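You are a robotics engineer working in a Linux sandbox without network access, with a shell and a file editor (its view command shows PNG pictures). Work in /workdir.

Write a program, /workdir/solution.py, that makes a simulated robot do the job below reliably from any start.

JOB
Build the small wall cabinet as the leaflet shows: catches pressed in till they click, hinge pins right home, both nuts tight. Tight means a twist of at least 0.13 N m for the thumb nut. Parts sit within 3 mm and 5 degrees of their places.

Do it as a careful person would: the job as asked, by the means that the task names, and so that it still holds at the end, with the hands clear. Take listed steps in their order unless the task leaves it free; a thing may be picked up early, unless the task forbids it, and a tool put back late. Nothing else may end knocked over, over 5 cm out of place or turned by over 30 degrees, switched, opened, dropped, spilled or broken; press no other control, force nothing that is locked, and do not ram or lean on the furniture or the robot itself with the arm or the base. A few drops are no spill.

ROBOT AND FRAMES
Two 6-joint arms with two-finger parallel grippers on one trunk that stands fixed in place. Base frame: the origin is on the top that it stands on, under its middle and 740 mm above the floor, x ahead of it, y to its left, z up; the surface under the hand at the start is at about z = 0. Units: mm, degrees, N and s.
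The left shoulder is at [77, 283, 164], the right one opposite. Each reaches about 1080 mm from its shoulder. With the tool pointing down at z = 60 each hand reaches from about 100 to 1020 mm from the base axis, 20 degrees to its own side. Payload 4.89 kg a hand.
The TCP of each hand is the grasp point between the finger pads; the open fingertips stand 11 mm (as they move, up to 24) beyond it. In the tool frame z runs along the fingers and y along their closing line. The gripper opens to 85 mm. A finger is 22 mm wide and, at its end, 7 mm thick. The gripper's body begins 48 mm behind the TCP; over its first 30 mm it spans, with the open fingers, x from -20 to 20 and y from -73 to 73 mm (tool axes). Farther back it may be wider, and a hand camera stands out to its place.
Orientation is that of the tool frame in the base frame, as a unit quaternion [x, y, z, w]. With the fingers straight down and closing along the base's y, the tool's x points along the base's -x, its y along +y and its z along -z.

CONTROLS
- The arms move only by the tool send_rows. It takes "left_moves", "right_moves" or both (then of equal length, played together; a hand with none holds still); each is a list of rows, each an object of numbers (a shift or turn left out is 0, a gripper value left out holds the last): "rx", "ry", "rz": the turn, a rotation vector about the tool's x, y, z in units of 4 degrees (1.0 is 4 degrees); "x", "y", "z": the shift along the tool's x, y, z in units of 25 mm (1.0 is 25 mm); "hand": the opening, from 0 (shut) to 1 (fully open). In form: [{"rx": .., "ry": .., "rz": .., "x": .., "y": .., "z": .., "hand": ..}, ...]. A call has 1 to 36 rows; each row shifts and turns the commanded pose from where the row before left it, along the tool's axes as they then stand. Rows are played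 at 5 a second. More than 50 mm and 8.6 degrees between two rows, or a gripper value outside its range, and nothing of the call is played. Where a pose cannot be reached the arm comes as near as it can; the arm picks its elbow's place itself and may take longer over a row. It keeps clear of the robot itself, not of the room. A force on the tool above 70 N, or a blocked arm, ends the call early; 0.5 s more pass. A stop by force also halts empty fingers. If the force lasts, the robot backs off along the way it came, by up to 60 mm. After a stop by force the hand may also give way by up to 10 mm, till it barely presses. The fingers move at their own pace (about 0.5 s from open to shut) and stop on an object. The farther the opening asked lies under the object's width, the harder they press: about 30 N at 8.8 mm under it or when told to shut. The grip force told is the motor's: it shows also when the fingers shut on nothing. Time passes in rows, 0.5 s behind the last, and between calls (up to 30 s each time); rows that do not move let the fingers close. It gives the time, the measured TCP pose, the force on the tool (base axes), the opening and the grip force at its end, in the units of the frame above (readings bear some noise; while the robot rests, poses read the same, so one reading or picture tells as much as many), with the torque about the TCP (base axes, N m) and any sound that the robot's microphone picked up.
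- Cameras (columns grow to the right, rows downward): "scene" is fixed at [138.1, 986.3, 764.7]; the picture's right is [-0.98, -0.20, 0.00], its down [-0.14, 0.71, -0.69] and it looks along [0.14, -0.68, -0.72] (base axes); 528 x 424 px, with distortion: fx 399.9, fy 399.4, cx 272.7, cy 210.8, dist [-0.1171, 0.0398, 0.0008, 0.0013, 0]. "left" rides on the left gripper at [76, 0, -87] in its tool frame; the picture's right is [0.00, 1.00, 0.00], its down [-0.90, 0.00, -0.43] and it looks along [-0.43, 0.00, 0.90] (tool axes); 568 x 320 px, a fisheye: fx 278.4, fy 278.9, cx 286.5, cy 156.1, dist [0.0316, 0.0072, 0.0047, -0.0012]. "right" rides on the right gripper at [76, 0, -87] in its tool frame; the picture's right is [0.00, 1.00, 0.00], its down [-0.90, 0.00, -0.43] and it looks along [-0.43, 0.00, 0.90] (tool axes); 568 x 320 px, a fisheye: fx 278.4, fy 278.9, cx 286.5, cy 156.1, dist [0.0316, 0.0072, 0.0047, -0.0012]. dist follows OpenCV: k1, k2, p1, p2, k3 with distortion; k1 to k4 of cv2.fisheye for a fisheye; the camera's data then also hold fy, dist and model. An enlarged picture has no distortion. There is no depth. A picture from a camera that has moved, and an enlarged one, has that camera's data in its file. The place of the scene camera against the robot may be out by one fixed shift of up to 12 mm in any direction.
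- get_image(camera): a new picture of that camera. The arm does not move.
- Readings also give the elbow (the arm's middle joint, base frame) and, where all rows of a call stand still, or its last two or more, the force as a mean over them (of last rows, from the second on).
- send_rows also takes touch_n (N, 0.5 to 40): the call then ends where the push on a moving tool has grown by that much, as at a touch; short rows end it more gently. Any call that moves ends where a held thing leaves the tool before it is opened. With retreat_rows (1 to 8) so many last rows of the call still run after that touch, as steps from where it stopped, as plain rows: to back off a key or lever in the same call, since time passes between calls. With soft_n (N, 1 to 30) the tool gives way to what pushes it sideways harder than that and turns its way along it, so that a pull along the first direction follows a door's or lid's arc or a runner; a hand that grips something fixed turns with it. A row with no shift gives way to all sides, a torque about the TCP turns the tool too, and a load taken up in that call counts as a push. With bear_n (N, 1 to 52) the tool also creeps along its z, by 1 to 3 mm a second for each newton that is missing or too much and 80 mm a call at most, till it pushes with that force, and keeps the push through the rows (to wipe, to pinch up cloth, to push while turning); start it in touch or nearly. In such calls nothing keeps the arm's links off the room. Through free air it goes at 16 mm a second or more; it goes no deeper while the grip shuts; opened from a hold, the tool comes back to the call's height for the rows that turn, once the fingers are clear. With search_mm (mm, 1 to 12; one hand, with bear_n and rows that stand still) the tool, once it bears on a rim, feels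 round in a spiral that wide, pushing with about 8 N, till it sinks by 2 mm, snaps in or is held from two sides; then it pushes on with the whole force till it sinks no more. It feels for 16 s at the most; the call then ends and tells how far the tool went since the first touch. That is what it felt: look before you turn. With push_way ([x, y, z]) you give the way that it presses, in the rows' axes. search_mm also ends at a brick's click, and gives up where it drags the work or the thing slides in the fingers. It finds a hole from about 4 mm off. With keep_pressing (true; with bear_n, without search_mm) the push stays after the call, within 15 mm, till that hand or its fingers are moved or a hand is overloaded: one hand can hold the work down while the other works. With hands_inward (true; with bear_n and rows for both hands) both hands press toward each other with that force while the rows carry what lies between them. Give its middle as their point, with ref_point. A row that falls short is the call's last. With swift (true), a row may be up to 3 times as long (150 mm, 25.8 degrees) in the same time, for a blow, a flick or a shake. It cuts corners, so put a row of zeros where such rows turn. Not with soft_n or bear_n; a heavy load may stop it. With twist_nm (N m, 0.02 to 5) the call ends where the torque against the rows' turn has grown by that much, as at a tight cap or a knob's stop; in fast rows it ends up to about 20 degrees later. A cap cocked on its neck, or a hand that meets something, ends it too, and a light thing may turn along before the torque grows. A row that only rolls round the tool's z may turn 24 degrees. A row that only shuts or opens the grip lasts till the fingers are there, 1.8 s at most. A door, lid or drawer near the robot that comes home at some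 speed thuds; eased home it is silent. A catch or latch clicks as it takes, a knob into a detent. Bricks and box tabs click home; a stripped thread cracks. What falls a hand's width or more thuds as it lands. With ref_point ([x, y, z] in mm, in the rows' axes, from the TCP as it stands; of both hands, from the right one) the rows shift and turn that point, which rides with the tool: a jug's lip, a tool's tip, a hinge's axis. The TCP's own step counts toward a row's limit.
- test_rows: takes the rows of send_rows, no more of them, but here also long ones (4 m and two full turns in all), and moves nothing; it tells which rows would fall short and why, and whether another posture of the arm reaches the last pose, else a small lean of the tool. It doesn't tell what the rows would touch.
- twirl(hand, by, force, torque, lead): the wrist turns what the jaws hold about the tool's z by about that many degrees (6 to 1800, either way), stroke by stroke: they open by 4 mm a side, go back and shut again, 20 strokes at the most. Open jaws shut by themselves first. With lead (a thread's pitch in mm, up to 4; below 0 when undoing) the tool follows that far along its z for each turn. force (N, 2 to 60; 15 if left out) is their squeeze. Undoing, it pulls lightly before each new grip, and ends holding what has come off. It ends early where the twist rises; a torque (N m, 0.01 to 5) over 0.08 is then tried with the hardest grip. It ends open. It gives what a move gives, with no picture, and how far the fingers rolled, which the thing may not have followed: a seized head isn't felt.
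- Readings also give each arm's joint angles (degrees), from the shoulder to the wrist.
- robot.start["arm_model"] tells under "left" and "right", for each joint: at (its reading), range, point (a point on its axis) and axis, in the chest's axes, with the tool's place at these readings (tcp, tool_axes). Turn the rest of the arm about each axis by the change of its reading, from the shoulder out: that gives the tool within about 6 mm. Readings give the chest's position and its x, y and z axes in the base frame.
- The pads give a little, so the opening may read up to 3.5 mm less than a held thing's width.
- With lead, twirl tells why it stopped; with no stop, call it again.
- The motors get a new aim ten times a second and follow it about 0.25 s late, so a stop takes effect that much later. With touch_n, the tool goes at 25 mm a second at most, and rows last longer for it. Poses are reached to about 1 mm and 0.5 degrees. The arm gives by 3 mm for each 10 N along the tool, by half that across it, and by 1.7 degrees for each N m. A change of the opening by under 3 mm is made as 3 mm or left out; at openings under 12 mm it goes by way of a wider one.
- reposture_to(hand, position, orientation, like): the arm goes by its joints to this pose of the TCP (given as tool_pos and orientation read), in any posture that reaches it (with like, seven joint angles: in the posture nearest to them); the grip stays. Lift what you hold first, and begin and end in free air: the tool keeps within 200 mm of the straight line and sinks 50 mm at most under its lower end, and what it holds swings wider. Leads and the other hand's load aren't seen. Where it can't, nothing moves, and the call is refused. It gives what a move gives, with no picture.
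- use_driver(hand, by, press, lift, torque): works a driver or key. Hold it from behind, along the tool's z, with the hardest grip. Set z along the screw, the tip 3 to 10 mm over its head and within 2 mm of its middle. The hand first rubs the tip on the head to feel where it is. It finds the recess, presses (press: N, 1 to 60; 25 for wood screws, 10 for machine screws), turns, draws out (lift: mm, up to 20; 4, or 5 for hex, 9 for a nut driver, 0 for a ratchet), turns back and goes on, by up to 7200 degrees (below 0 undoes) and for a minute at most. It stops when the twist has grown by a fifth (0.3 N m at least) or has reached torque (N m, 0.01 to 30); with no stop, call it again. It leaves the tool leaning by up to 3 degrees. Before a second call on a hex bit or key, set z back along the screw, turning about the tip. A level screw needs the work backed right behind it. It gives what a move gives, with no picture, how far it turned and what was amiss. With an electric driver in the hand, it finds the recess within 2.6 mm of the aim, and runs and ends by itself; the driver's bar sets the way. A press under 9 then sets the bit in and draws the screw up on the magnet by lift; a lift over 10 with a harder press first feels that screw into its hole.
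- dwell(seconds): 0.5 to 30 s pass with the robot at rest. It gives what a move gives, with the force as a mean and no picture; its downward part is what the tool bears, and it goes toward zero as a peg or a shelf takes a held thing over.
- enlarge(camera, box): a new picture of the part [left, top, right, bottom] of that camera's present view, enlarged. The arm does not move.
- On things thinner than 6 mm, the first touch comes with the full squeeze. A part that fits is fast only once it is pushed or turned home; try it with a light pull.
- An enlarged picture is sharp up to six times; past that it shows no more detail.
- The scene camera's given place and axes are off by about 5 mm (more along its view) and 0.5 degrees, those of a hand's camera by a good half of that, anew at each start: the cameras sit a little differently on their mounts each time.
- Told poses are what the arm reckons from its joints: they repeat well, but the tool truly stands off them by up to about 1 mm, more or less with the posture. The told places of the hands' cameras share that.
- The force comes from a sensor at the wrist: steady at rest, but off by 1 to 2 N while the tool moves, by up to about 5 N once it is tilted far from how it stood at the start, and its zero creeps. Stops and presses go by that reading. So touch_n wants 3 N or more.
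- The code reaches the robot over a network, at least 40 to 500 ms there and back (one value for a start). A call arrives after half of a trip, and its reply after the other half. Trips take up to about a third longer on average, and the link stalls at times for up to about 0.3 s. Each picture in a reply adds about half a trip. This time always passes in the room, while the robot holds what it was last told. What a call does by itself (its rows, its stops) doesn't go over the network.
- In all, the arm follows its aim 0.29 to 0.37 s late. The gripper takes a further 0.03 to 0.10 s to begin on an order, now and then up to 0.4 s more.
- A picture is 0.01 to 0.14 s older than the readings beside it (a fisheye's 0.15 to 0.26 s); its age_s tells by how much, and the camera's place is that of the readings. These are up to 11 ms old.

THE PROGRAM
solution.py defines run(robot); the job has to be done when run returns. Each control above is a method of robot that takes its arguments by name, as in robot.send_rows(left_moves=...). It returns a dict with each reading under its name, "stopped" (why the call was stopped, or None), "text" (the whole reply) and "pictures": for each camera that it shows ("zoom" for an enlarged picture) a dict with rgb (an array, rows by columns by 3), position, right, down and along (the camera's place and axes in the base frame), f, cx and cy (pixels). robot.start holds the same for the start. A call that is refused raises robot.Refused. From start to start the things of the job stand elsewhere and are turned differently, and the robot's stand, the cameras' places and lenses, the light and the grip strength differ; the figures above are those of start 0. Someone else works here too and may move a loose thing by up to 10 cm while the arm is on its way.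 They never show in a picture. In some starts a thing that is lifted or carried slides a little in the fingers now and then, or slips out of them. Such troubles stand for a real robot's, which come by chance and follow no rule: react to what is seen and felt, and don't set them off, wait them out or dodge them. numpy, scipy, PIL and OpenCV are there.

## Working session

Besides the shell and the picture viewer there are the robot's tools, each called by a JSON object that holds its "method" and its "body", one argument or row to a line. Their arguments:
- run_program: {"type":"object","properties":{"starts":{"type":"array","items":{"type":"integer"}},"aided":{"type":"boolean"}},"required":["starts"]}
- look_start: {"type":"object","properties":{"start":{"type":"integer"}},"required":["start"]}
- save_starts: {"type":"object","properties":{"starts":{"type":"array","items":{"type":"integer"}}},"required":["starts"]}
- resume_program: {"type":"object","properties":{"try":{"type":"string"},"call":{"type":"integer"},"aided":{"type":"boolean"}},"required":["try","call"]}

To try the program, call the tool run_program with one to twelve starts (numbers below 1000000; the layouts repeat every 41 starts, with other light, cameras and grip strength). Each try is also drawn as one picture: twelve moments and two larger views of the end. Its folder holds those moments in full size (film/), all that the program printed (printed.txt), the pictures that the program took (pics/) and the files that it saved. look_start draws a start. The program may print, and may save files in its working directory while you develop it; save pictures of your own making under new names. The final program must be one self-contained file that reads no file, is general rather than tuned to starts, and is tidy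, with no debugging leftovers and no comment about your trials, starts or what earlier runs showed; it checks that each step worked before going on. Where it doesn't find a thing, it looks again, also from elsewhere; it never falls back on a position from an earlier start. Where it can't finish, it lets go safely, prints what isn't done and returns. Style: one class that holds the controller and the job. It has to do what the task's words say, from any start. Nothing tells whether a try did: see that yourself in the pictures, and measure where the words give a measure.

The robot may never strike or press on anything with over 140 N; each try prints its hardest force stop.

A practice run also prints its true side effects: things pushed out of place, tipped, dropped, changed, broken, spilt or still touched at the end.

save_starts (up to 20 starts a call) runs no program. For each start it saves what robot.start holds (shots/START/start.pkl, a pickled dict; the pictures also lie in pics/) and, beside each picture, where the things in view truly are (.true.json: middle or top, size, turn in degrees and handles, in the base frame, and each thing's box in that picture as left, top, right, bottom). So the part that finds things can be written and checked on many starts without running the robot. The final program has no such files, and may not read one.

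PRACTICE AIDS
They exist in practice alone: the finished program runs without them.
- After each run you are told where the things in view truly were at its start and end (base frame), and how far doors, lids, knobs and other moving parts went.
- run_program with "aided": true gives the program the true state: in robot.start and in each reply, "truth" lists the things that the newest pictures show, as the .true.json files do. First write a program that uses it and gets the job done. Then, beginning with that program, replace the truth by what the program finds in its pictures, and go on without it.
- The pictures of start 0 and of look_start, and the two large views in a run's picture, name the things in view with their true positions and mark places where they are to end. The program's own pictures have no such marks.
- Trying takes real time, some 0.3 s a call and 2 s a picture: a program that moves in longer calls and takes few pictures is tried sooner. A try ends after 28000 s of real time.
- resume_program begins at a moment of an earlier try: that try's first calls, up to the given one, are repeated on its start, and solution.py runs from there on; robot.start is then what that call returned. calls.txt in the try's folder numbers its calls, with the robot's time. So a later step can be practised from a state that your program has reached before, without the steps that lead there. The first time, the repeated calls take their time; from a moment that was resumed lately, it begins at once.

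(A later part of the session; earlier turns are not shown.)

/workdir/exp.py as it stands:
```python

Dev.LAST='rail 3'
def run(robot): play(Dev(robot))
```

View /workdir/view/a.png

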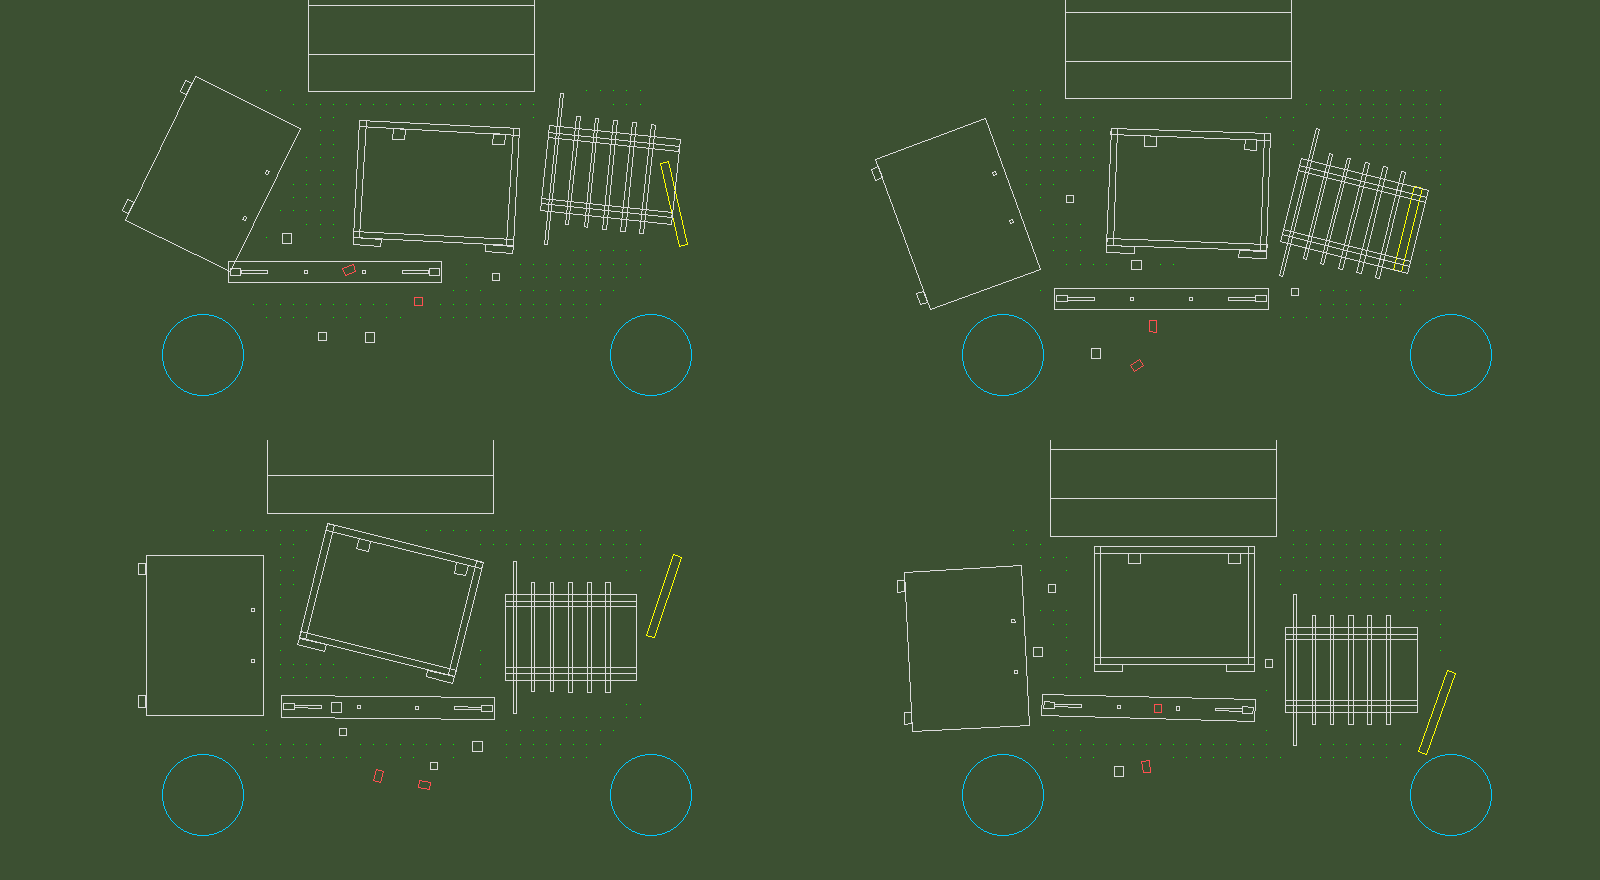

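```bash
cd /workdir && ls && wc -l src/* && cat build.sh mkexp.py dev.py
```

```text
ba.py
build.sh
core.py
dev.py
dev0.py
e1.py
e2.py
e3.py
e4.py
e5.py
e6.py
e7.py
ed.py
exp.py
kall.sh
kplot.py
ksim.py
layouts.pkl
lg.sh
ls_shots.py
mkexp.py
mont.py
mounts.pkl
o1.txt
o2.txt
off.py
pics
rec.pkl
runs
shots
show.py
solution.py
src
start0
t.py
t2.py
t3.py
t4.py
t5.py
t6.py
tools.py
view
x_cam.pkl
x_tool.pkl
  104 src/10_head.py
  273 src/15_shapes.py
  268 src/20_motion.py
   33 src/30_vision.py
  145 src/35_fit.py
  248 src/40_find.py
  246 src/50_handle.py
  186 src/60_job.py
   30 src/70_run.py
    4 src/90_main.py
 1537 total
#!/bin/bash
cd /workdir
if [ -n "$1" ]; then cat src/[1-8]*.py dev.py $1 > solution.py; else cat src/*.py > solution.py; fi
cat src/[1-8]*.py > core.py
python3 -c "import ast;ast.parse(open('solution.py').read())"
"""mkexp.py LAST|- [state.pkl|-] [extra.py] : builds a dev solution.py that stops after step LAST, optionally resumed"""
import sys,pickle,base64,subprocess,zlib
a=sys.argv[1:]+['-']*3
t='\nDev.LAST=%r\n'%a[0]
if a[2]!='-': t+=open(a[2]).read()
if a[1]!='-':
    t+='BLOB=%r\ndef run(robot): play(Dev.resume(robot,BLOB))\n'%base64.b64encode(zlib.compress(open(a[1],'rb').read()))
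    print('resume at call',pickle.load(open(a[1],'rb'))['ncall'])
else: t+='def run(robot): play(Dev(robot))\n'
open('exp.py','w').write(t); subprocess.run(['./build.sh','exp.py'])

import pickle, time, traceback, base64, zlib
np.set_printoptions(precision=2, suppress=True, linewidth=200)
def log(*a):
    with open('log.txt','a') as f: print(*a,file=f)
def brief(r):
    known=('clock','left_','right_','chest','left joints','right joints')
    return ' / '.join(l for l in r['text'].split('\n') if not l.startswith(known))
class Stop(BaseException): pass
class Dev(CabinetBuilder):
    LAST=None; SKIP=()
    def __init__(s,robot):
        s.truth=robot.start.get('truth') or []; s.ncall=0; s.tag=''; s.done=[]
        super().__init__(robot)
    def call(s,name,**k):
        try: r=super().call(name,**k)
        except s.robot.Refused as e: log('  #%d REFUSED'%s.ncall,name,e); raise
        s.ncall+=1
        if r.get('truth'): s.truth=r['truth']
        b=brief(r)
        if name in('send_rows','twirl','reposture_to','dwell') and (b or set(k)-{'left_moves','right_moves','seconds'}):
            h=k.get('hand') or ('left' if 'left_moves' in k else 'right')
            log('  #%d %.0fs'%(s.ncall,r['clock']),name[:5],h[0],' '.join('%s=%s'%(a,v) for a,v in k.items() if 'moves' not in a and a!='hand'),r[h+'_tool_pos'],'F',r[h+'_contact_force'],'T',r[h+'_ft_torque'],'w',r[h+'_gripper_width'],'|',b.replace('the commanded pose now lies on the row\'s line, as far along as the tool got','').replace('the force on the tool changed by as much as was asked','touch'))
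        if name=='test_rows' and b!='every row is in reach': log('  #%d test'%s.ncall,b[:200])
        return r
    def shoot(s,hand,points):
        p=super().shoot(hand,points)
        q=dict(p,rgb=None,free=np.packbits(p['free']),mount=s.mount[hand],truth=s.truth,tag=s.tag,call=s.ncall,things=[(t.name,t.pose,t.seat,t.in_hand,t is s.held[hand]) for t in s.things]); p['call']=s.ncall
        pickle.dump(q,open('p%03d.pkl'%s.ncall,'wb'))
        return p
    def note(s,*w): log('#%d'%s.ncall,*w)
    def save(s,tag):
        d={k:v for k,v in s.__dict__.items() if k not in('robot','state','truth')}; d['lens']={h:dict(v,rgb=np.zeros((320,568,0))) for h,v in d['lens'].items()}
        pickle.dump(d,open('state_%s.pkl'%tag.replace(' ','_'),'wb')); log('== %s at call %d, %.0f s, cpu %.0f'%(tag,s.ncall,s.state['clock'],time.process_time()))
    @classmethod
    def resume(cls,robot,blob):
        s=cls(robot) if 'arm_model' in robot.start and 'left' in robot.start.get('pictures',{}) else cls.__new__(cls)
        s.robot=robot; s.state=robot.start; s.truth=[]
        s.__dict__.update(pickle.loads(zlib.decompress(base64.b64decode(blob))))
        return s
    def attempt(s,label,step,arguments):
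        if label in s.done or label in s.SKIP: return True
        s.tag=label; s.call('dwell',seconds=0.5); s.save(label)
        ok=super().attempt(label,step,arguments); s.done.append(label)
        if label==s.LAST: s.call('dwell',seconds=0.5); s.save('last'); raise Stop
        return ok
def play(s):
    try: s.run()
    except Stop: pass
    except Exception: log(traceback.format_exc()[-900:]); print('CRASH',s.tag)
    log('== end %.0f s, cpu %.0f'%(s.state['clock'],time.process_time()))
```

```bash
cd /workdir && cat src/10_head.py src/15_shapes.py src/20_motion.py
```

```text
"""Builds the small wall cabinet with two arms and their hand cameras.

Lengths are in mm, angles in degrees. Poses are 4 x 4 matrices in the base frame.
"""
from contextlib import contextmanager, suppress
from functools import lru_cache
from itertools import islice, product
from types import SimpleNamespace

import cv2
import numpy as np
from scipy.ndimage import gaussian_filter1d
from scipy.spatial.distance import cdist
from scipy.spatial.transform import Rotation

HANDS = ("left", "right")
SIDE = {"left": 1, "right": -1}
OTHER = {"left": "right", "right": "left"}
UP = np.array([0.0, 0.0, 1.0])

# The cabinet in its own frame: x along its length, hinges towards -y, z from the table.
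RIM, FLOOR = 85.0, 6.0
GROOVES = (-46.0, 46.0)
NOTCHES = (-108.0, -13.0, 79.0)
NOTCH_FLOOR = 70.0
BLOCKS = ((113.0, 88.0), (-75.0, 88.0))
BLOCK_TOP = 70.5
HINGE_Y, HINGE_Z = -117.0, 85.5
# The door in its own frame: the cabinet's axes, z from its underside.
DOOR_THICK, STUD_TOP = 12.0, 48.0
STUDS = ((-48.0, 90.0), (48.0, 90.0))


def shift(x=0.0, y=0.0, z=0.0):
    T = np.eye(4)
    T[:3, 3] = x, y, z
    return T


def spin(vector):
    """The turn by a rotation vector in degrees."""
    T = np.eye(4)
    T[:3, :3] = Rotation.from_rotvec(vector, degrees=True).as_matrix()
    return T


def frame(point, yaw=0.0):
    return shift(*point) @ spin(UP * yaw)


def inv(T):
    out = np.eye(4)
    out[:3, :3] = T[:3, :3].T
    out[:3, 3] = -T[:3, :3].T @ T[:3, 3]
    return out


def at(T, points):
    return np.asarray(points, float) @ T[:3, :3].T + T[:3, 3]


def yaw_of(T):
    return np.degrees(np.arctan2(T[1, 0], T[0, 0]))


def turn_between(A, B):
    """The rotation vector from A to B, in A's axes."""
    return Rotation.from_matrix(A[:3, :3].T @ B[:3, :3]).as_rotvec(degrees=True)


def wrap(angle):
    return (angle + 180.0) % 360.0 - 180.0


def norm(v):
    return np.linalg.norm(v, axis=-1)


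def unit(v):
    return v / np.maximum(norm(v), 1e-9)[..., None]


def beads(a, b, radius, count):
    """Balls (x, y, z, radius) in a row."""
    return np.c_[np.linspace(a, b, count), np.full(count, float(radius))]


def fingertip(width):
    """How far the fingertips stand beyond the TCP at an opening."""
    return np.sqrt(57.06 ** 2 - (width / 2 - 5.0) ** 2) - 32.85


DOWN = spin((0, 180, 0))
LIE = spin((0, 90, 0))
MOUNT = shift(76, 0, -87) @ spin((0, -25.5, 0)) @ spin((0, 0, 90))
MAST = beads((-10, 0, 20), (-200, 0, 800), 35, 24)
WALL_X = 830.0
PARKING = (75.0, 120.0, 160.0)
# Where the hands look from: first round, and for what is still missing then.
VIEWS = ((("left", (450, 600, 400), 0), ("left", (430, 230, 400), 0), ("left", (330, 520, 380), -80),
          ("left", (260, 170, 380), -100), ("right", (400, -170, 400), 0), ("right", (300, -380, 380), 60),
          ("right", (240, -20, 380), 100)),
         (("right", (400, -560, 380), 0), ("right", (170, 30, 260), 100), ("right", (200, 290, 260), 80),
          ("left", (290, 560, 260), -100), ("left", (420, 800, 400), 0)))


# An outline is an array of edge points: place, direction of the edge, direction to its brighter side.

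def line(a, b, bright, step=3.0):
    a, b = np.asarray(a, float), np.asarray(b, float)
    count = max(1, int(norm(b - a) / step))
    points = a + (b - a) * ((np.arange(count) + 0.5) / count)[:, None]
    return np.c_[points, np.tile(np.r_[unit(b - a), bright], (count, 1))]


def circle(centre, radius, bright, count=24):
    """A level circle that is brighter outside (1) or inside (-1)."""
    angles = np.linspace(0, 2 * np.pi, count, endpoint=False)
    out = np.c_[np.cos(angles), np.sin(angles), np.zeros(count)]
    return np.c_[np.asarray(centre, float) + radius * out, np.cross(UP, out), bright * out]


def oblong(x, y, z, step=3.0):
    """A bright level face with its corners at plus and minus x and y."""
    return np.vstack([line((-x + 1, s * y, z), (x - 1, s * y, z), (0, -s, 0), step) for s in (1, -1)]
                     + [line((s * x, -y + 1, z), (s * x, y - 1, z), (-s, 0, 0), min(step, y / 8)) for s in (1, -1)])


def flanks(eye, radius, low, high, bright, step=1.5):
    """The two sides of a cylinder round the z axis, as seen from the eye."""
    towards = np.r_[eye[:2], 0] / max(norm(eye[:2]), radius * 1.01)
    cosine = radius / max(norm(eye[:2]), radius * 1.01)
    outs = [cosine * towards + s * np.sqrt(1 - cosine ** 2) * np.cross(UP, towards) for s in (1, -1)]
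    return np.vstack([line(radius * out + low * UP, radius * out + high * UP, bright * out, step) for out in outs])


def end_arc(eye, radius, z, facing, bright, count=24):
    """The part of a cylinder's end (facing up: 1, down: -1) that borders on the background."""
    edges = circle((0, 0, z), radius, 1, count)
    side_seen = ((eye - edges[:, :3]) * edges[:, 6:]).sum(1) > 0
    edges[:, 6:] = bright * (edges[:, 6:] + facing * UP)
    return edges[side_seen != ((eye[2] - z) * facing > 0)]


def moved(T, edges):
    return np.c_[at(T, edges[:, :3]), edges[:, 3:6] @ T[:3, :3].T, edges[:, 6:] @ T[:3, :3].T]


def cabinet_outline(eye):
    edges = []
    for s in (1, -1):
        edges += [line((s * 150, -107, RIM), (s * 150, 107, RIM), (-s, 0, 0)),
                  line((-90, s * 110, RIM), (90, s * 110, RIM), (0, -s, 0)),
                  line((s * 138, -94, RIM), (s * 138, -6, RIM), (s, 0, 0)),
                  line((s * 138, 94, RIM), (s * 138, 6, RIM), (s, 0, 0))]
        for a, b in ((-135, -115), (-101, -52), (-40, -20), (-6, 40), (52, 72), (86, 135)):
            edges.append(line((a, s * 98, RIM), (b, s * 98, RIM), (0, s, 0)))
        for k in (1, -1):
            for x in [x + k * 3.4 for x in GROOVES] + [x + k * 4.4 for x in NOTCHES]:
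                edges.append(line((x, s * 99.5, RIM), (x, s * 101.5, RIM), (k, 0, 0), 1))
            edges.append(line((s * 139.5, k * 3.4, RIM), (s * 141.5, k * 3.4, RIM), (0, k, 0), 1))
    return np.vstack(edges)


def finger_outline(width):
    """The fingertips in the tool frame, as the hand's camera sees them against a bright ground."""
    tip, half, edges = fingertip(width) + 0.1, width / 2, []
    for s in (1, -1):
        edges += [line((8.5, s * (half + 1), tip), (8.5, s * (half + 5.5), tip), (0, 0, 1), 0.4),
                  line((10.7, s * (half + 6.6), tip - 6), (10.7, s * (half + 6.6), tip - 14), (0, s, 0), 0.7),
                  line((6, s * half, tip), (-6, s * half, tip), (0, -s, 0), 1.0)]
    return np.vstack(edges)


def lying(outline):
    """The outline of a round part, with its z axis laid along x."""
    return lambda eye: moved(LIE, outline(at(inv(LIE), eye)))


def door_outline(eye):
    return oblong(150, 110, DOOR_THICK, 4.0)


def knuckle_outline(spans, z):
    """Bright hinge knuckles that reach over these spans of x, on either side."""
    return lambda eye: np.vstack([moved(shift(s * (a + b) / 2, HINGE_Y, z), oblong((b - a) / 2, 4, 4, 1.0))
                                  for a, b in spans for s in (1, -1)])


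def leaflet_outline(eye):
    return np.vstack([line((0, -207, 0), (0, 207, 0), (1, 0, 0), 6.0),
                      *(line((2, s * 210, 0), (40, s * 210, 0), (0, -s, 0), 2.0) for s in (1, -1))])


def block_outline(eye):
    return circle((0, 0, 0), 4.3, 1, 40)


def shelf_outline(eye):
    edges = oblong(102, 3, 36)
    slot = [line((s * 3.4, -2, 36), (s * 3.4, 2, 36), (s, 0, 0), 0.8) for s in (1, -1)]
    return np.vstack([edges[np.abs(edges[:, 0]) > 5], *slot])


def divider_outline(eye):
    return oblong(142, 3, 29)


def bar_outline(eye):
    return np.vstack([oblong(80, 8, 4), circle((48, 0, 4), 3.7, 1, 12), circle((-48, 0, 4), 3.7, 1, 12)])


def rail_outline(eye):
    return np.vstack([flanks(eye, 4, -101, 101, -1, 3.0), *(end_arc(eye, 4, s * 102.5, s, -1, 32) for s in (1, -1))])


def pin_outline(eye):
    """Its tip is towards z."""
    shoulder = end_arc(eye, 6, -15.5, 1, -1, 36)
    return np.vstack([flanks(eye, 6, -33.5, -16.5, -1), flanks(eye, 2.5, -12, 29, -1), end_arc(eye, 5.4, -35.5, -1, -1),
                      shoulder[np.abs(np.cross(unit(eye * (1, 1, 0)), shoulder[:, :3])[:, 2]) > 3]])


def catch_outline(eye):
    """Its magnet is towards z."""
    return np.vstack([flanks(eye, 7, -2, 9, 1, 0.8), flanks(eye, 4, -9.3, -5, 1, 0.8), end_arc(eye, 3.3, -10.5, -1, 1, 16),
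                      end_arc(eye, 7, 9.5, 1, 1, 32)])


def magnet_outline(eye):
    return circle((0, 0, 10.5), 5.9, -1, 36)


def stud_outline(eye):
    """From the top of the stud down."""
    return np.vstack([flanks(eye, 3, -14, -1.5, 0, 0.6), end_arc(eye, 2.8, -0.5, 1, 0, 24)])


def spacer_outline(eye):
    return np.vstack([circle((0, 0, 10), 7, -1, 32), circle((0, 0, 10), 3.3, 1, 20)])


def nut_outline(eye):
    return circle((0, 0, 6.5), 8.8, -1, 36)


def lightness(rgb):
    return rgb.mean(-1)


def greenness(rgb):
    return rgb @ np.float32([-0.5, 2, -1])


def redness(rgb):
    return 200 * (rgb[..., 0] - rgb[..., 1]) / (rgb[..., 0] + rgb[..., 1] + 20)


def yellowness(rgb):
    return rgb[..., 0] - rgb[..., 2]


def is_gold(colours):
    body = np.mean(colours([(x, y, 4) for x in range(-32, -17, 2) for y in (-3.5, -2, 0, 2, 3.5)]), 0)
    grounds = [np.median(colours([(x, y, -14) for x in range(-10, 20, 5)]), 0) for y in (-15, 15)]
    return body[2] < 0.55 * body[0] and all(yellowness(body) > yellowness(ground) + 35 for ground in grounds) \
        and any(ground[2] > 0.6 * ground[0] for ground in grounds)


def is_magnet(colours):
    disc, rim = (np.median(lightness(colours(circle((0, 0, 10), r, 1)[:, :3]))) for r in (2.5, 6.7))
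    around = np.median(lightness(colours(circle((0, 0, 0), 15, 1)[:, :3])))
    return disc > 1.7 * rim and rim < 1.15 * around


def is_black(colours):
    body = np.median(colours(circle((-3, 0, 3), 3, 1)[:, :3]), 0)
    ground = colours(circle((0, 0, -6), 17, 1)[:, :3])
    return body.max() < 125 and np.mean(greenness(ground) > 1.3 * greenness(body) + 2) > 0.7


def is_domed(colours):
    middle, edge = (np.median(lightness(colours(circle((0, 0, 8), r, 1)[:, :3]))) for r in (1.5, 5.2))
    return middle > 0.7 * edge


def box(half, centre=(0, 0, 0), turn=(0, 0, 0)):
    return shift(*centre) @ spin(turn), np.array(half, float)


def from_above(tips, width, x=0.0, lean=0.0):
    """A grasp: the tool in the part's frame, shut to `width` along y with the middle of its tips at (x, 0, tips)."""
    return shift(x, 0, tips) @ spin((0, lean, 0)) @ DOWN @ shift(z=-fingertip(width)), width


def leaning(bottom, width, x=0.0, leans=(20, -20, 35, -35, 50, -50)):
    """Grasps with a leaning tool, the lower corner of its tips just above the part's bottom."""
    return [from_above(bottom + 1 + 11 * abs(np.sin(a)), width, x - 7 * np.cos(a) * np.sign(a), np.degrees(a))
            for a in np.radians(leans)]


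def turned(grasps, turns, x=0.0):
    """The grasps, turned about the vertical and shifted along x."""
    return [(shift(x) @ S @ T, width) for T, width in grasps for S in turns]


def kind(outline, shade, heights, boxes, turn=180, step=2.5, scale=2.0, least=0.6, looks=None, count=1,
         pitch=0.0, grasps=(), makeshift=(), alike=(np.eye(4),)):
    """What a kind of thing looks like, where it may lie, how big it is and how it is taken."""
    return SimpleNamespace(**locals())


HALF_TURN = [spin(UP * yaw) for yaw in (0, 180)]
ROUND = [spin(UP * yaw) for yaw in range(0, 360, 15)]
ROLLS = [spin((roll, 0, 0)) for roll in (0, 18, -18)]
KINDS = {
    "cabinet": kind(cabinet_outline, lightness, (0.0,),
                    [box((150, 110, 3), (0, 0, 3))] + [box((11, 10, 6), (x, y, BLOCK_TOP - 6)) for x, y in BLOCKS]
                    + [part for s in (1, -1) for part in (box((6, 110, RIM / 2), (s * 144, 0, RIM / 2)),
                                                          box((150, 6, RIM / 2), (0, s * 104, RIM / 2)),
                                                          box((26, 6.5, 6.5), (s * 124, HINGE_Y, HINGE_Z)))],
                    step=2.0, scale=3.0, least=0.58),
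    "door": kind(door_outline, lightness, (30.0,),
                 [box((150, 110, 6), (0, 0, 6))] + [box((3, 3, 18), (x, y, 30)) for x, y in STUDS]
                 + [box((11, 6.5, 6.5), (s * 124, HINGE_Y, 0.5)) for s in (1, -1)], scale=3.5, least=0.55,
                 grasps=[grasp for x, y in STUDS for grasp in turned(
                     [from_above(14.0, 6.0)], [frame((x, y, 0), np.degrees(np.arctan2(-x, y))) @ S for S in HALF_TURN])]),
    "leaflet": kind(leaflet_outline, lightness, (0.0,), [box((15, 212, 150), (81, 0, 127), (0, 27, 0)),
                                                         box((60, 212, 60), (130, 0, 60))],
                    turn=0, scale=3.5, least=0.35),
    "rack": kind(None, None, (0.0,), [box((80, 123, 3), (0, 0, 3)), box((5, 123, 11), (62, 0, 11)),
                                      box((5, 123, 11), (-62, 0, 11))]),
    "strip": kind(None, None, (0.0,), [box((200, 20, 5), (0, 0, 5))] + [box((3, 3, 6), (x, 0, 16)) for x in (-55, 55)]),
    "shelf": kind(shelf_outline, lightness, (42.0,), [box((102, 3, 36))], count=2, grasps=[from_above(14.0, 6.0)],
                  alike=HALF_TURN),
    "divider": kind(divider_outline, lightness, (35.0,), [box((142, 3, 29))], step=2.0, grasps=[from_above(7.0, 6.0)],
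                    alike=HALF_TURN),
    "rail": kind(lying(rail_outline), redness, (22.0, 4.0), [box((102.5, 4, 4))], step=3.0, count=3,
                 grasps=[from_above(-6.5, 8.0)], alike=HALF_TURN),
    "bar": kind(bar_outline, lightness, (4.0, 22.0), [box((80, 8, 4))], step=3.0, least=0.68, pitch=3.0,
                grasps=[from_above(-2.8, 16.0, x) for x in (0, 25, -25, 68, -68)], alike=HALF_TURN),
    "pin": kind(lying(pin_outline), yellowness, (24.0, 6.0), [box((10, 6, 6), (-25.5, 0, 0)), box((25, 2.5, 2.5), (10, 0, 0))],
                turn=360, step=7.5, scale=1.5, looks=is_gold, count=2, alike=ROLLS,
                grasps=turned([from_above(-5.0, 12.0)], HALF_TURN[1:], -29.5),
                makeshift=turned([from_above(-5.0, 12.0)] + leaning(-6, 12.0), HALF_TURN, -25.5)),
    "lying catch": kind(lying(catch_outline), greenness, (7.0,), [box((10.5, 7, 7))], turn=360, step=20.0, scale=1.2,
                        least=0.5, looks=is_black, count=2, grasps=leaning(-7, 14.0, 3.5, (50,)),
                        makeshift=turned([from_above(-5.8, 14.0)] + leaning(-7, 14.0), HALF_TURN, 3.5)
                        + turned(leaning(-7, 21.0), [spin(UP * 90), spin(UP * -90)])),
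    "standing catch": kind(magnet_outline, lightness, (12.5, 10.5), [box((7, 7, 10.5))], turn=0, scale=1.0, least=0.73,
                           looks=is_magnet, count=2, grasps=[from_above(-0.5, 14.0, -3.0)], makeshift=leaning(-5, 14.0),
                           alike=ROUND),
    "spacer": kind(spacer_outline, lightness, (10.0, 20.0), [box((7, 7, 10))], turn=0, scale=1.0, least=0.68, count=2,
                   grasps=[from_above(-4.0, 14.0)], makeshift=leaning(-9, 14.0), alike=ROUND),
    "nut": kind(nut_outline, lightness, (8.5, 18.5), [box((9, 9, 8.5))], turn=0, scale=1.0, least=0.68, looks=is_domed,
                count=2, grasps=[from_above(-5.0, 20.0)], makeshift=leaning(-8.5, 20.0), alike=ROUND),
}
LARGE_PARTS = ("door", "shelf", "divider", "rail", "bar", "pin")
SMALL_PARTS = ("spacer", "nut", "standing catch", "lying catch")
PARTS = LARGE_PARTS + SMALL_PARTS


@lru_cache(None)
def filling(name):
    """Balls that fill a kind of thing."""
    balls = []
    for centre, half in KINDS[name].boxes:
        radius = min(max(half.min(), 5.0), 10.0)
        steps = [np.linspace(-1, 1, int(np.ceil(h / radius))) * (h - radius) if h > radius + 1 else [0] for h in half]
        points = at(centre, np.reshape(np.meshgrid(*steps), (3, -1)).T)
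        balls.append(np.c_[points, np.full(len(points), radius)])
    return np.vstack(balls)


def corners(name, margin=0.0):
    signs = np.reshape(np.meshgrid(*[(-1, 1)] * 3), (3, -1)).T
    return np.vstack([at(centre, signs * (half + (margin, margin, 0))) for centre, half in KINDS[name].boxes])

class CabinetBuilder:
    """The controller of both arms, and the job."""

    def __init__(self, robot):
        self.robot = robot
        self.state = robot.start
        self.mount = {hand: MOUNT for hand in HANDS}
        self.held = {hand: None for hand in HANDS}
        self.things = []
        self.cabinet = None
        self.bare_places = np.zeros((0, 3))
        self.clutter = np.array([[0.0, 0.0, -1000.0, 0.0]])
        self.mistaken = []
        self.hindered = []
        self.calibrated = set()
        pictures, model = robot.start["pictures"], robot.start["arm_model"]
        self.lens = {hand: pictures[hand] for hand in HANDS}
        told = [np.array(model[hand]["tool_axes"]).T @ MOUNT[:3, :3] for hand in HANDS]
        seen = [self.camera_axes(pictures[hand]) for hand in HANDS]
        self.axes_fix = Rotation.from_matrix([a @ b.T for a, b in zip(told, seen)]).mean().as_matrix()

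    # ------------------------------------------------------------------ readings

    def call(self, name, **arguments):
        reply = getattr(self.robot, name)(**arguments)
        if "clock" in reply:
            self.state = reply
        return reply

    def pose(self, hand):
        T = shift(*self.state[hand + "_tool_pos"])
        T[:3, :3] = Rotation.from_quat(self.state[hand + "_orientation"]).as_matrix()
        return T

    def width(self, hand):
        return self.state[hand + "_gripper_width"]

    def force(self, hand):
        return np.array(self.state[hand + "_contact_force"])

    def torque(self, hand):
        return np.array(self.state[hand + "_ft_torque"])

    # ------------------------------------------------------------------ reach and clearance

    @staticmethod
    def joints(hand, T):
        """The joint angles and the links (as balls) of an arm with its tool at T; None out of reach."""
        mirror = np.array([1.0, SIDE[hand], 1.0])
        tool_x, tool_z = T[:3, 0] * mirror, T[:3, 2] * mirror
        base = np.array([60.0, 420.0, 164.0])
        wrist3 = T[:3, 3] * mirror - 241.8 * tool_z
        out = wrist3 - base
        radius = np.hypot(out[0], out[1])
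        if radius < 140:
            return None
        heading = np.arctan2(out[1], out[0]) + np.arcsin(134 / radius)
        ahead = np.array([np.cos(heading), np.sin(heading), 0.0])
        inward = np.array([ahead[1], -ahead[0], 0.0])
        in_plane = np.hypot(tool_z @ ahead, tool_z[2])
        axis = (tool_z @ ahead * UP - tool_z[2] * ahead) / max(in_plane, 1e-6)
        wrist2 = wrist3 - 100 * axis
        far, high = (wrist2 - base) @ ahead, wrist2[2] - base[2]
        cosine = (far ** 2 + high ** 2 - 425 ** 2 - 392 ** 2) / (2 * 425 * 392)
        if abs(cosine) > 1:
            return None
        bend = np.arccos(cosine)
        lean = np.arctan2(far, high) - np.arctan2(392 * np.sin(bend), 425 + 392 * cosine)
        q = np.degrees([-heading, lean, bend, lean + bend - np.arctan2(axis @ ahead, axis[2]) + np.pi / 2,
                        np.arctan2(in_plane, tool_z @ inward),
                        np.arctan2(tool_x @ np.cross(tool_z, axis), -tool_x @ axis)])
        q[3] = (q[3] + 76) % 360 - 76
        if (q < (-168, -93, 8, -63, 12, -173)).any() or (q > (168, 110, 162.5, 270, 168, 173)).any():
            return None
        elbow = base + 425 * (np.sin(lean) * ahead + np.cos(lean) * UP)
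        wrist1 = wrist2 - 127 * inward
        inner = np.vstack([beads(base - 150 * UP, base, 62, 5), beads(base + 35 * inward, base + 138 * inward, 60, 4),
                           beads(base + 138 * inward + (elbow - base) * 0.15, elbow + 138 * inward, 50, 10)])
        middle = np.vstack([beads(elbow + 138 * inward, elbow, 60, 3), beads(elbow, wrist1, 42, 9)])
        outer = np.vstack([beads(wrist1, wrist2, 42, 4), beads(wrist2, wrist3, 42, 3),
                           beads(wrist3 - 15 * tool_z, wrist3 + 100 * tool_z, 40, 4)])
        for balls in (inner, middle, outer):
            balls[:, :3] *= mirror
        return q, inner, middle, outer

    @staticmethod
    @lru_cache(64)
    def gripper_balls(width):
        """The gripper and its camera in the tool frame."""
        tip, half = fingertip(width), width / 2
        balls = [[0, 0, -72, 26], [0, 0, -100, 37], [0, 0, -128, 38], [55, 0, -120, 20],
                 [81, 10, -98, 19], [81, -10, -98, 19]]
        for s in (1, -1):
            balls += [[x, s * (half + 3.3), tip - z, 3.4] for x in (-7.6, 0, 7.6) for z in (3.4, 10, 17)]
            balls += [[x, s * (half + 6), tip - 25, 7.5] for x in (-4, 4)]
            balls += [[x, s * (half + 12), tip - 40, 11] for x in (-4, 4)]
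            balls += [[0, s * (half + 19), tip - 54, 14], [0, s * (0.5 * half + 36), -47, 14],
                      [0, s * (0.25 * half + 48), -65, 14], [0, s * 34, -75, 20]]
        return np.array(balls, float)

    def hand_balls(self, hand, T, width=None):
        """The gripper at T with what it holds."""
        balls, thing = self.gripper_balls(self.width(hand) if width is None else width), self.held[hand]
        if thing is not None:
            balls = np.vstack([balls, np.c_[at(thing.in_hand, filling(thing.name)[:, :3]), filling(thing.name)[:, 3]]])
        return np.c_[at(T, balls[:, :3]), balls[:, 3]]

    @staticmethod
    def gap(a, b):
        return (cdist(a[:, :3], b[:, :3]) - a[:, None, 3] - b[None, :, 3]).min()

    def robot_gap(self, hand, T, width=None, other=None):
        """The least distance of the hand at T from the robot itself, the other hand being at `other`."""
        arm = self.joints(hand, T)
        if arm is None:
            return -np.inf
        moving = np.vstack([arm[3], self.hand_balls(hand, T, width)])
        least = min(self.gap(moving, arm[1]), 4 * (165 - arm[0][2]))
        moving = np.vstack([moving, arm[2], arm[1][-8:]])
        least = min(least, self.gap(moving, MAST))
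        other = self.pose(OTHER[hand]) if other is None else other
        rest = self.joints(OTHER[hand], other)
        if rest is not None:
            least = min(least, self.gap(moving, np.vstack([*rest[1:], self.hand_balls(OTHER[hand], other)])))
        return least

    def clearance(self, balls, ignore=()):
        """The least distance of balls from the wall and the known things."""
        boxes = [(thing.pose @ centre, half) for thing in self.things for centre, half in KINDS[thing.name].boxes
                 if not any(thing is other for other in (*ignore, *self.held.values()))]
        least = (WALL_X - balls[:, 0] - balls[:, 3]).min()
        if boxes:
            centres, halves = (np.array(column) for column in zip(*boxes))
            outside = np.abs((balls[:, :3] - centres[:, None, :3, 3]) @ centres[:, :3, :3]) - halves[:, None]
            least = min(least, (norm(np.maximum(outside, 0)) + np.minimum(outside.max(2), 0) - balls[:, 3]).min())
        return least

    def room_gap(self, hand, T, width=None):
        """The least distance of the arm with its hand at T from the table and the known things."""
        balls = np.vstack([*self.joints(hand, T)[2:], self.hand_balls(hand, T, width)])
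        return min(self.clearance(balls), (balls[:, 2] - balls[:, 3]).min())

    # ------------------------------------------------------------------ motion

    @staticmethod
    def rows_along(poses, step=48.0, turn=8.4):
        rows = []
        for A, B in zip(poses, poses[1:]):
            way, rotation = B[:3, 3] - A[:3, 3], turn_between(A, B)
            count = int(max(norm(way) / step, norm(rotation) / turn)) + 1
            for i in range(count):
                axes = (A @ spin(rotation * i / count))[:3, :3]
                values = np.r_[axes.T @ way / 25, rotation / 4] / count
                rows.append(dict(zip(("x", "y", "z", "rx", "ry", "rz"), values.tolist())))
        return rows

    def send(self, hand, rows, **options):
        """Plays rows, and gives the last reply."""
        for first in range(0, len(rows), 36):
            reply = self.call("send_rows", **{hand + "_moves": rows[first:first + 36]}, **options)
            self.check_load(hand)
            if reply["stopped"] or "out of reach" in reply["text"]:
                break
        return reply

    def move(self, hand, *poses, step=48.0, turn=8.4, rest=0, opening=None, **options):
        """Goes through the poses in straight lines and stands still for `rest` rows."""
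        rows = self.rows_along([self.pose(hand), *poses], step, turn) + [{} for _ in range(rest)]
        if opening is not None:
            rows[0]["hand"] = opening / 85
        return self.send(hand, rows, **options)

    def slide(self, hand, way, **options):
        """Shifts the tool by a vector in the base frame."""
        return self.move(hand, shift(*way) @ self.pose(hand), **options)

    def grip(self, hand, opening):
        return self.send(hand, [{"hand": opening / 85}])

    @staticmethod
    def arcs(hand, A, B):
        """The ways from A to B round the arm's base, for each way of turning the wrist."""
        base = np.array([60.0, 420.0 * SIDE[hand]])

        def coordinates(T):
            out = T[:2, 3] - base
            axis = np.cross(-UP, T[:3, 2])
            tilt = unit(axis) * np.degrees(np.arctan2(norm(axis), -T[2, 2]))
            return np.r_[np.arctan2(out[1], out[0]), norm(out), T[2, 3], yaw_of(spin(-tilt) @ T @ DOWN), tilt]

        a, b = coordinates(A), coordinates(B)
        short = wrap(b[3] - a[3])
        for roll in (short, short - np.copysign(360, short)):
            change = b - a
            change[3] = roll
            length = np.hypot(change[0] * max(a[1], b[1]), norm(change[1:3]))
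            count = int(max(length / 46, np.hypot(roll, norm(change[4:])) / 8.2)) + 1
            steps = [a + change * i / count for i in range(1, count + 1)]
            yield [shift(*base + c[1] * np.array([np.cos(c[0]), np.sin(c[0])]), c[2]) @ spin(c[4:])
                   @ spin(UP * c[3]) @ DOWN for c in steps]

    def way_is_clear(self, hand, poses, width, margin):
        last = self.joints(hand, self.pose(hand))
        for T in poses:
            arm = self.joints(hand, T)
            if arm is None or (last is not None and np.abs(arm[0] - last[0]).max() > 90):
                return False
            last = arm
        return all(self.robot_gap(hand, T, width) > margin and self.room_gap(hand, T, width) > 12 for T in poses)

    def ways(self, hand, goal, width):
        """Ways to the goal that are clear of what is known: up, round the base and down. Low ones first."""
        start = self.pose(hand)
        base = np.array([60.0, 420.0 * SIDE[hand]])
        for margin, rise in product((32.0, 10.0), (0, 40, 90, 160, 240)):
            height = max(start[2, 3], goal[2, 3]) + rise
            A, B = shift(z=height - start[2, 3]) @ start, shift(z=height - goal[2, 3]) @ goal
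            easy = [shift(*unit(T[:2, 3] - base) * (np.clip(norm(T[:2, 3] - base), 430, 700) - norm(T[:2, 3] - base)))
                    @ T for T in (A, B)]
            for stops in ([A, B], [A, *easy, B]):
                legs = [list(self.arcs(hand, P, Q)) for P, Q in zip(stops, stops[1:])]
                for choice in (0, 1):
                    across = [T for i, leg in enumerate(legs) for T in leg[choice if i == len(legs) // 2 else 0]]
                    if self.way_is_clear(hand, across, width, margin):
                        yield [T for T, wanted in ((A, height > start[2, 3] + 1),) if wanted] + across \
                            + [T for T, wanted in ((goal, height > goal[2, 3] + 1),) if wanted]

    def travel(self, hand, goal, then=(), opening=None, rest=3, step=48.0, turn=8.4):
        """Takes the hand through free air to a pose from which it can go on to `then`. Gives what hinders, if anything."""
        width = self.width(hand) if opening is None else max(opening, self.width(hand))
        verdict = "the other arm or a thing"
        for way in islice(self.ways(hand, goal, width), 4):
            outline = self.rows_along([self.pose(hand), *way[len(way) // 28::len(way) // 28 + 1], goal, *then], 2000, 170)
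            verdict = self.call("test_rows", **{hand + "_moves": outline})["text"]
            if "every row is in reach" in verdict:
                if self.move(hand, *way, step=step, turn=turn, rest=rest, opening=opening)["stopped"]:
                    raise RuntimeError("the hand met something on its way")
                return None if norm(self.pose(hand)[:3, 3] - goal[:3, 3]) < 12 else self.state["text"]
        return verdict

    def parked(self, hand, heading=75.0):
        """A pose out of the other hand's way, the arm pointing `heading` degrees to its own side."""
        side = SIDE[hand]
        return frame((60, 420 * side, 340), heading * side) @ shift(450, -134 * side, 0) @ DOWN

    def park(self, hand, heading=75.0):
        goal = self.parked(hand, heading)
        return norm(self.pose(hand)[:3, 3] - goal[:3, 3]) < 20 or not self.travel(hand, goal, rest=0)

    def go(self, hand, goal, then=(), **options):
        """Travels to a pose, the other arm making room first where it has to. False if it cannot be done."""
        other = OTHER[hand]

        def room(place):
            return min(self.robot_gap(hand, T, other=place) for T in (goal, *then))

        rooms = {heading: min(room(self.parked(other, heading)), 60) for heading in PARKING}
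        headings = sorted(PARKING, key=lambda heading: -rooms[heading])[:2]
        if rooms[headings[0]] < 0:
            return False
        for heading in [None] * int(room(None) >= rooms[headings[0]]) + headings:
            if heading is not None:
                self.park(other, heading)
            hindrance = self.travel(hand, goal, then, **options)
            if hindrance is None or "other arm" not in hindrance:
                return hindrance is None
        return False
```

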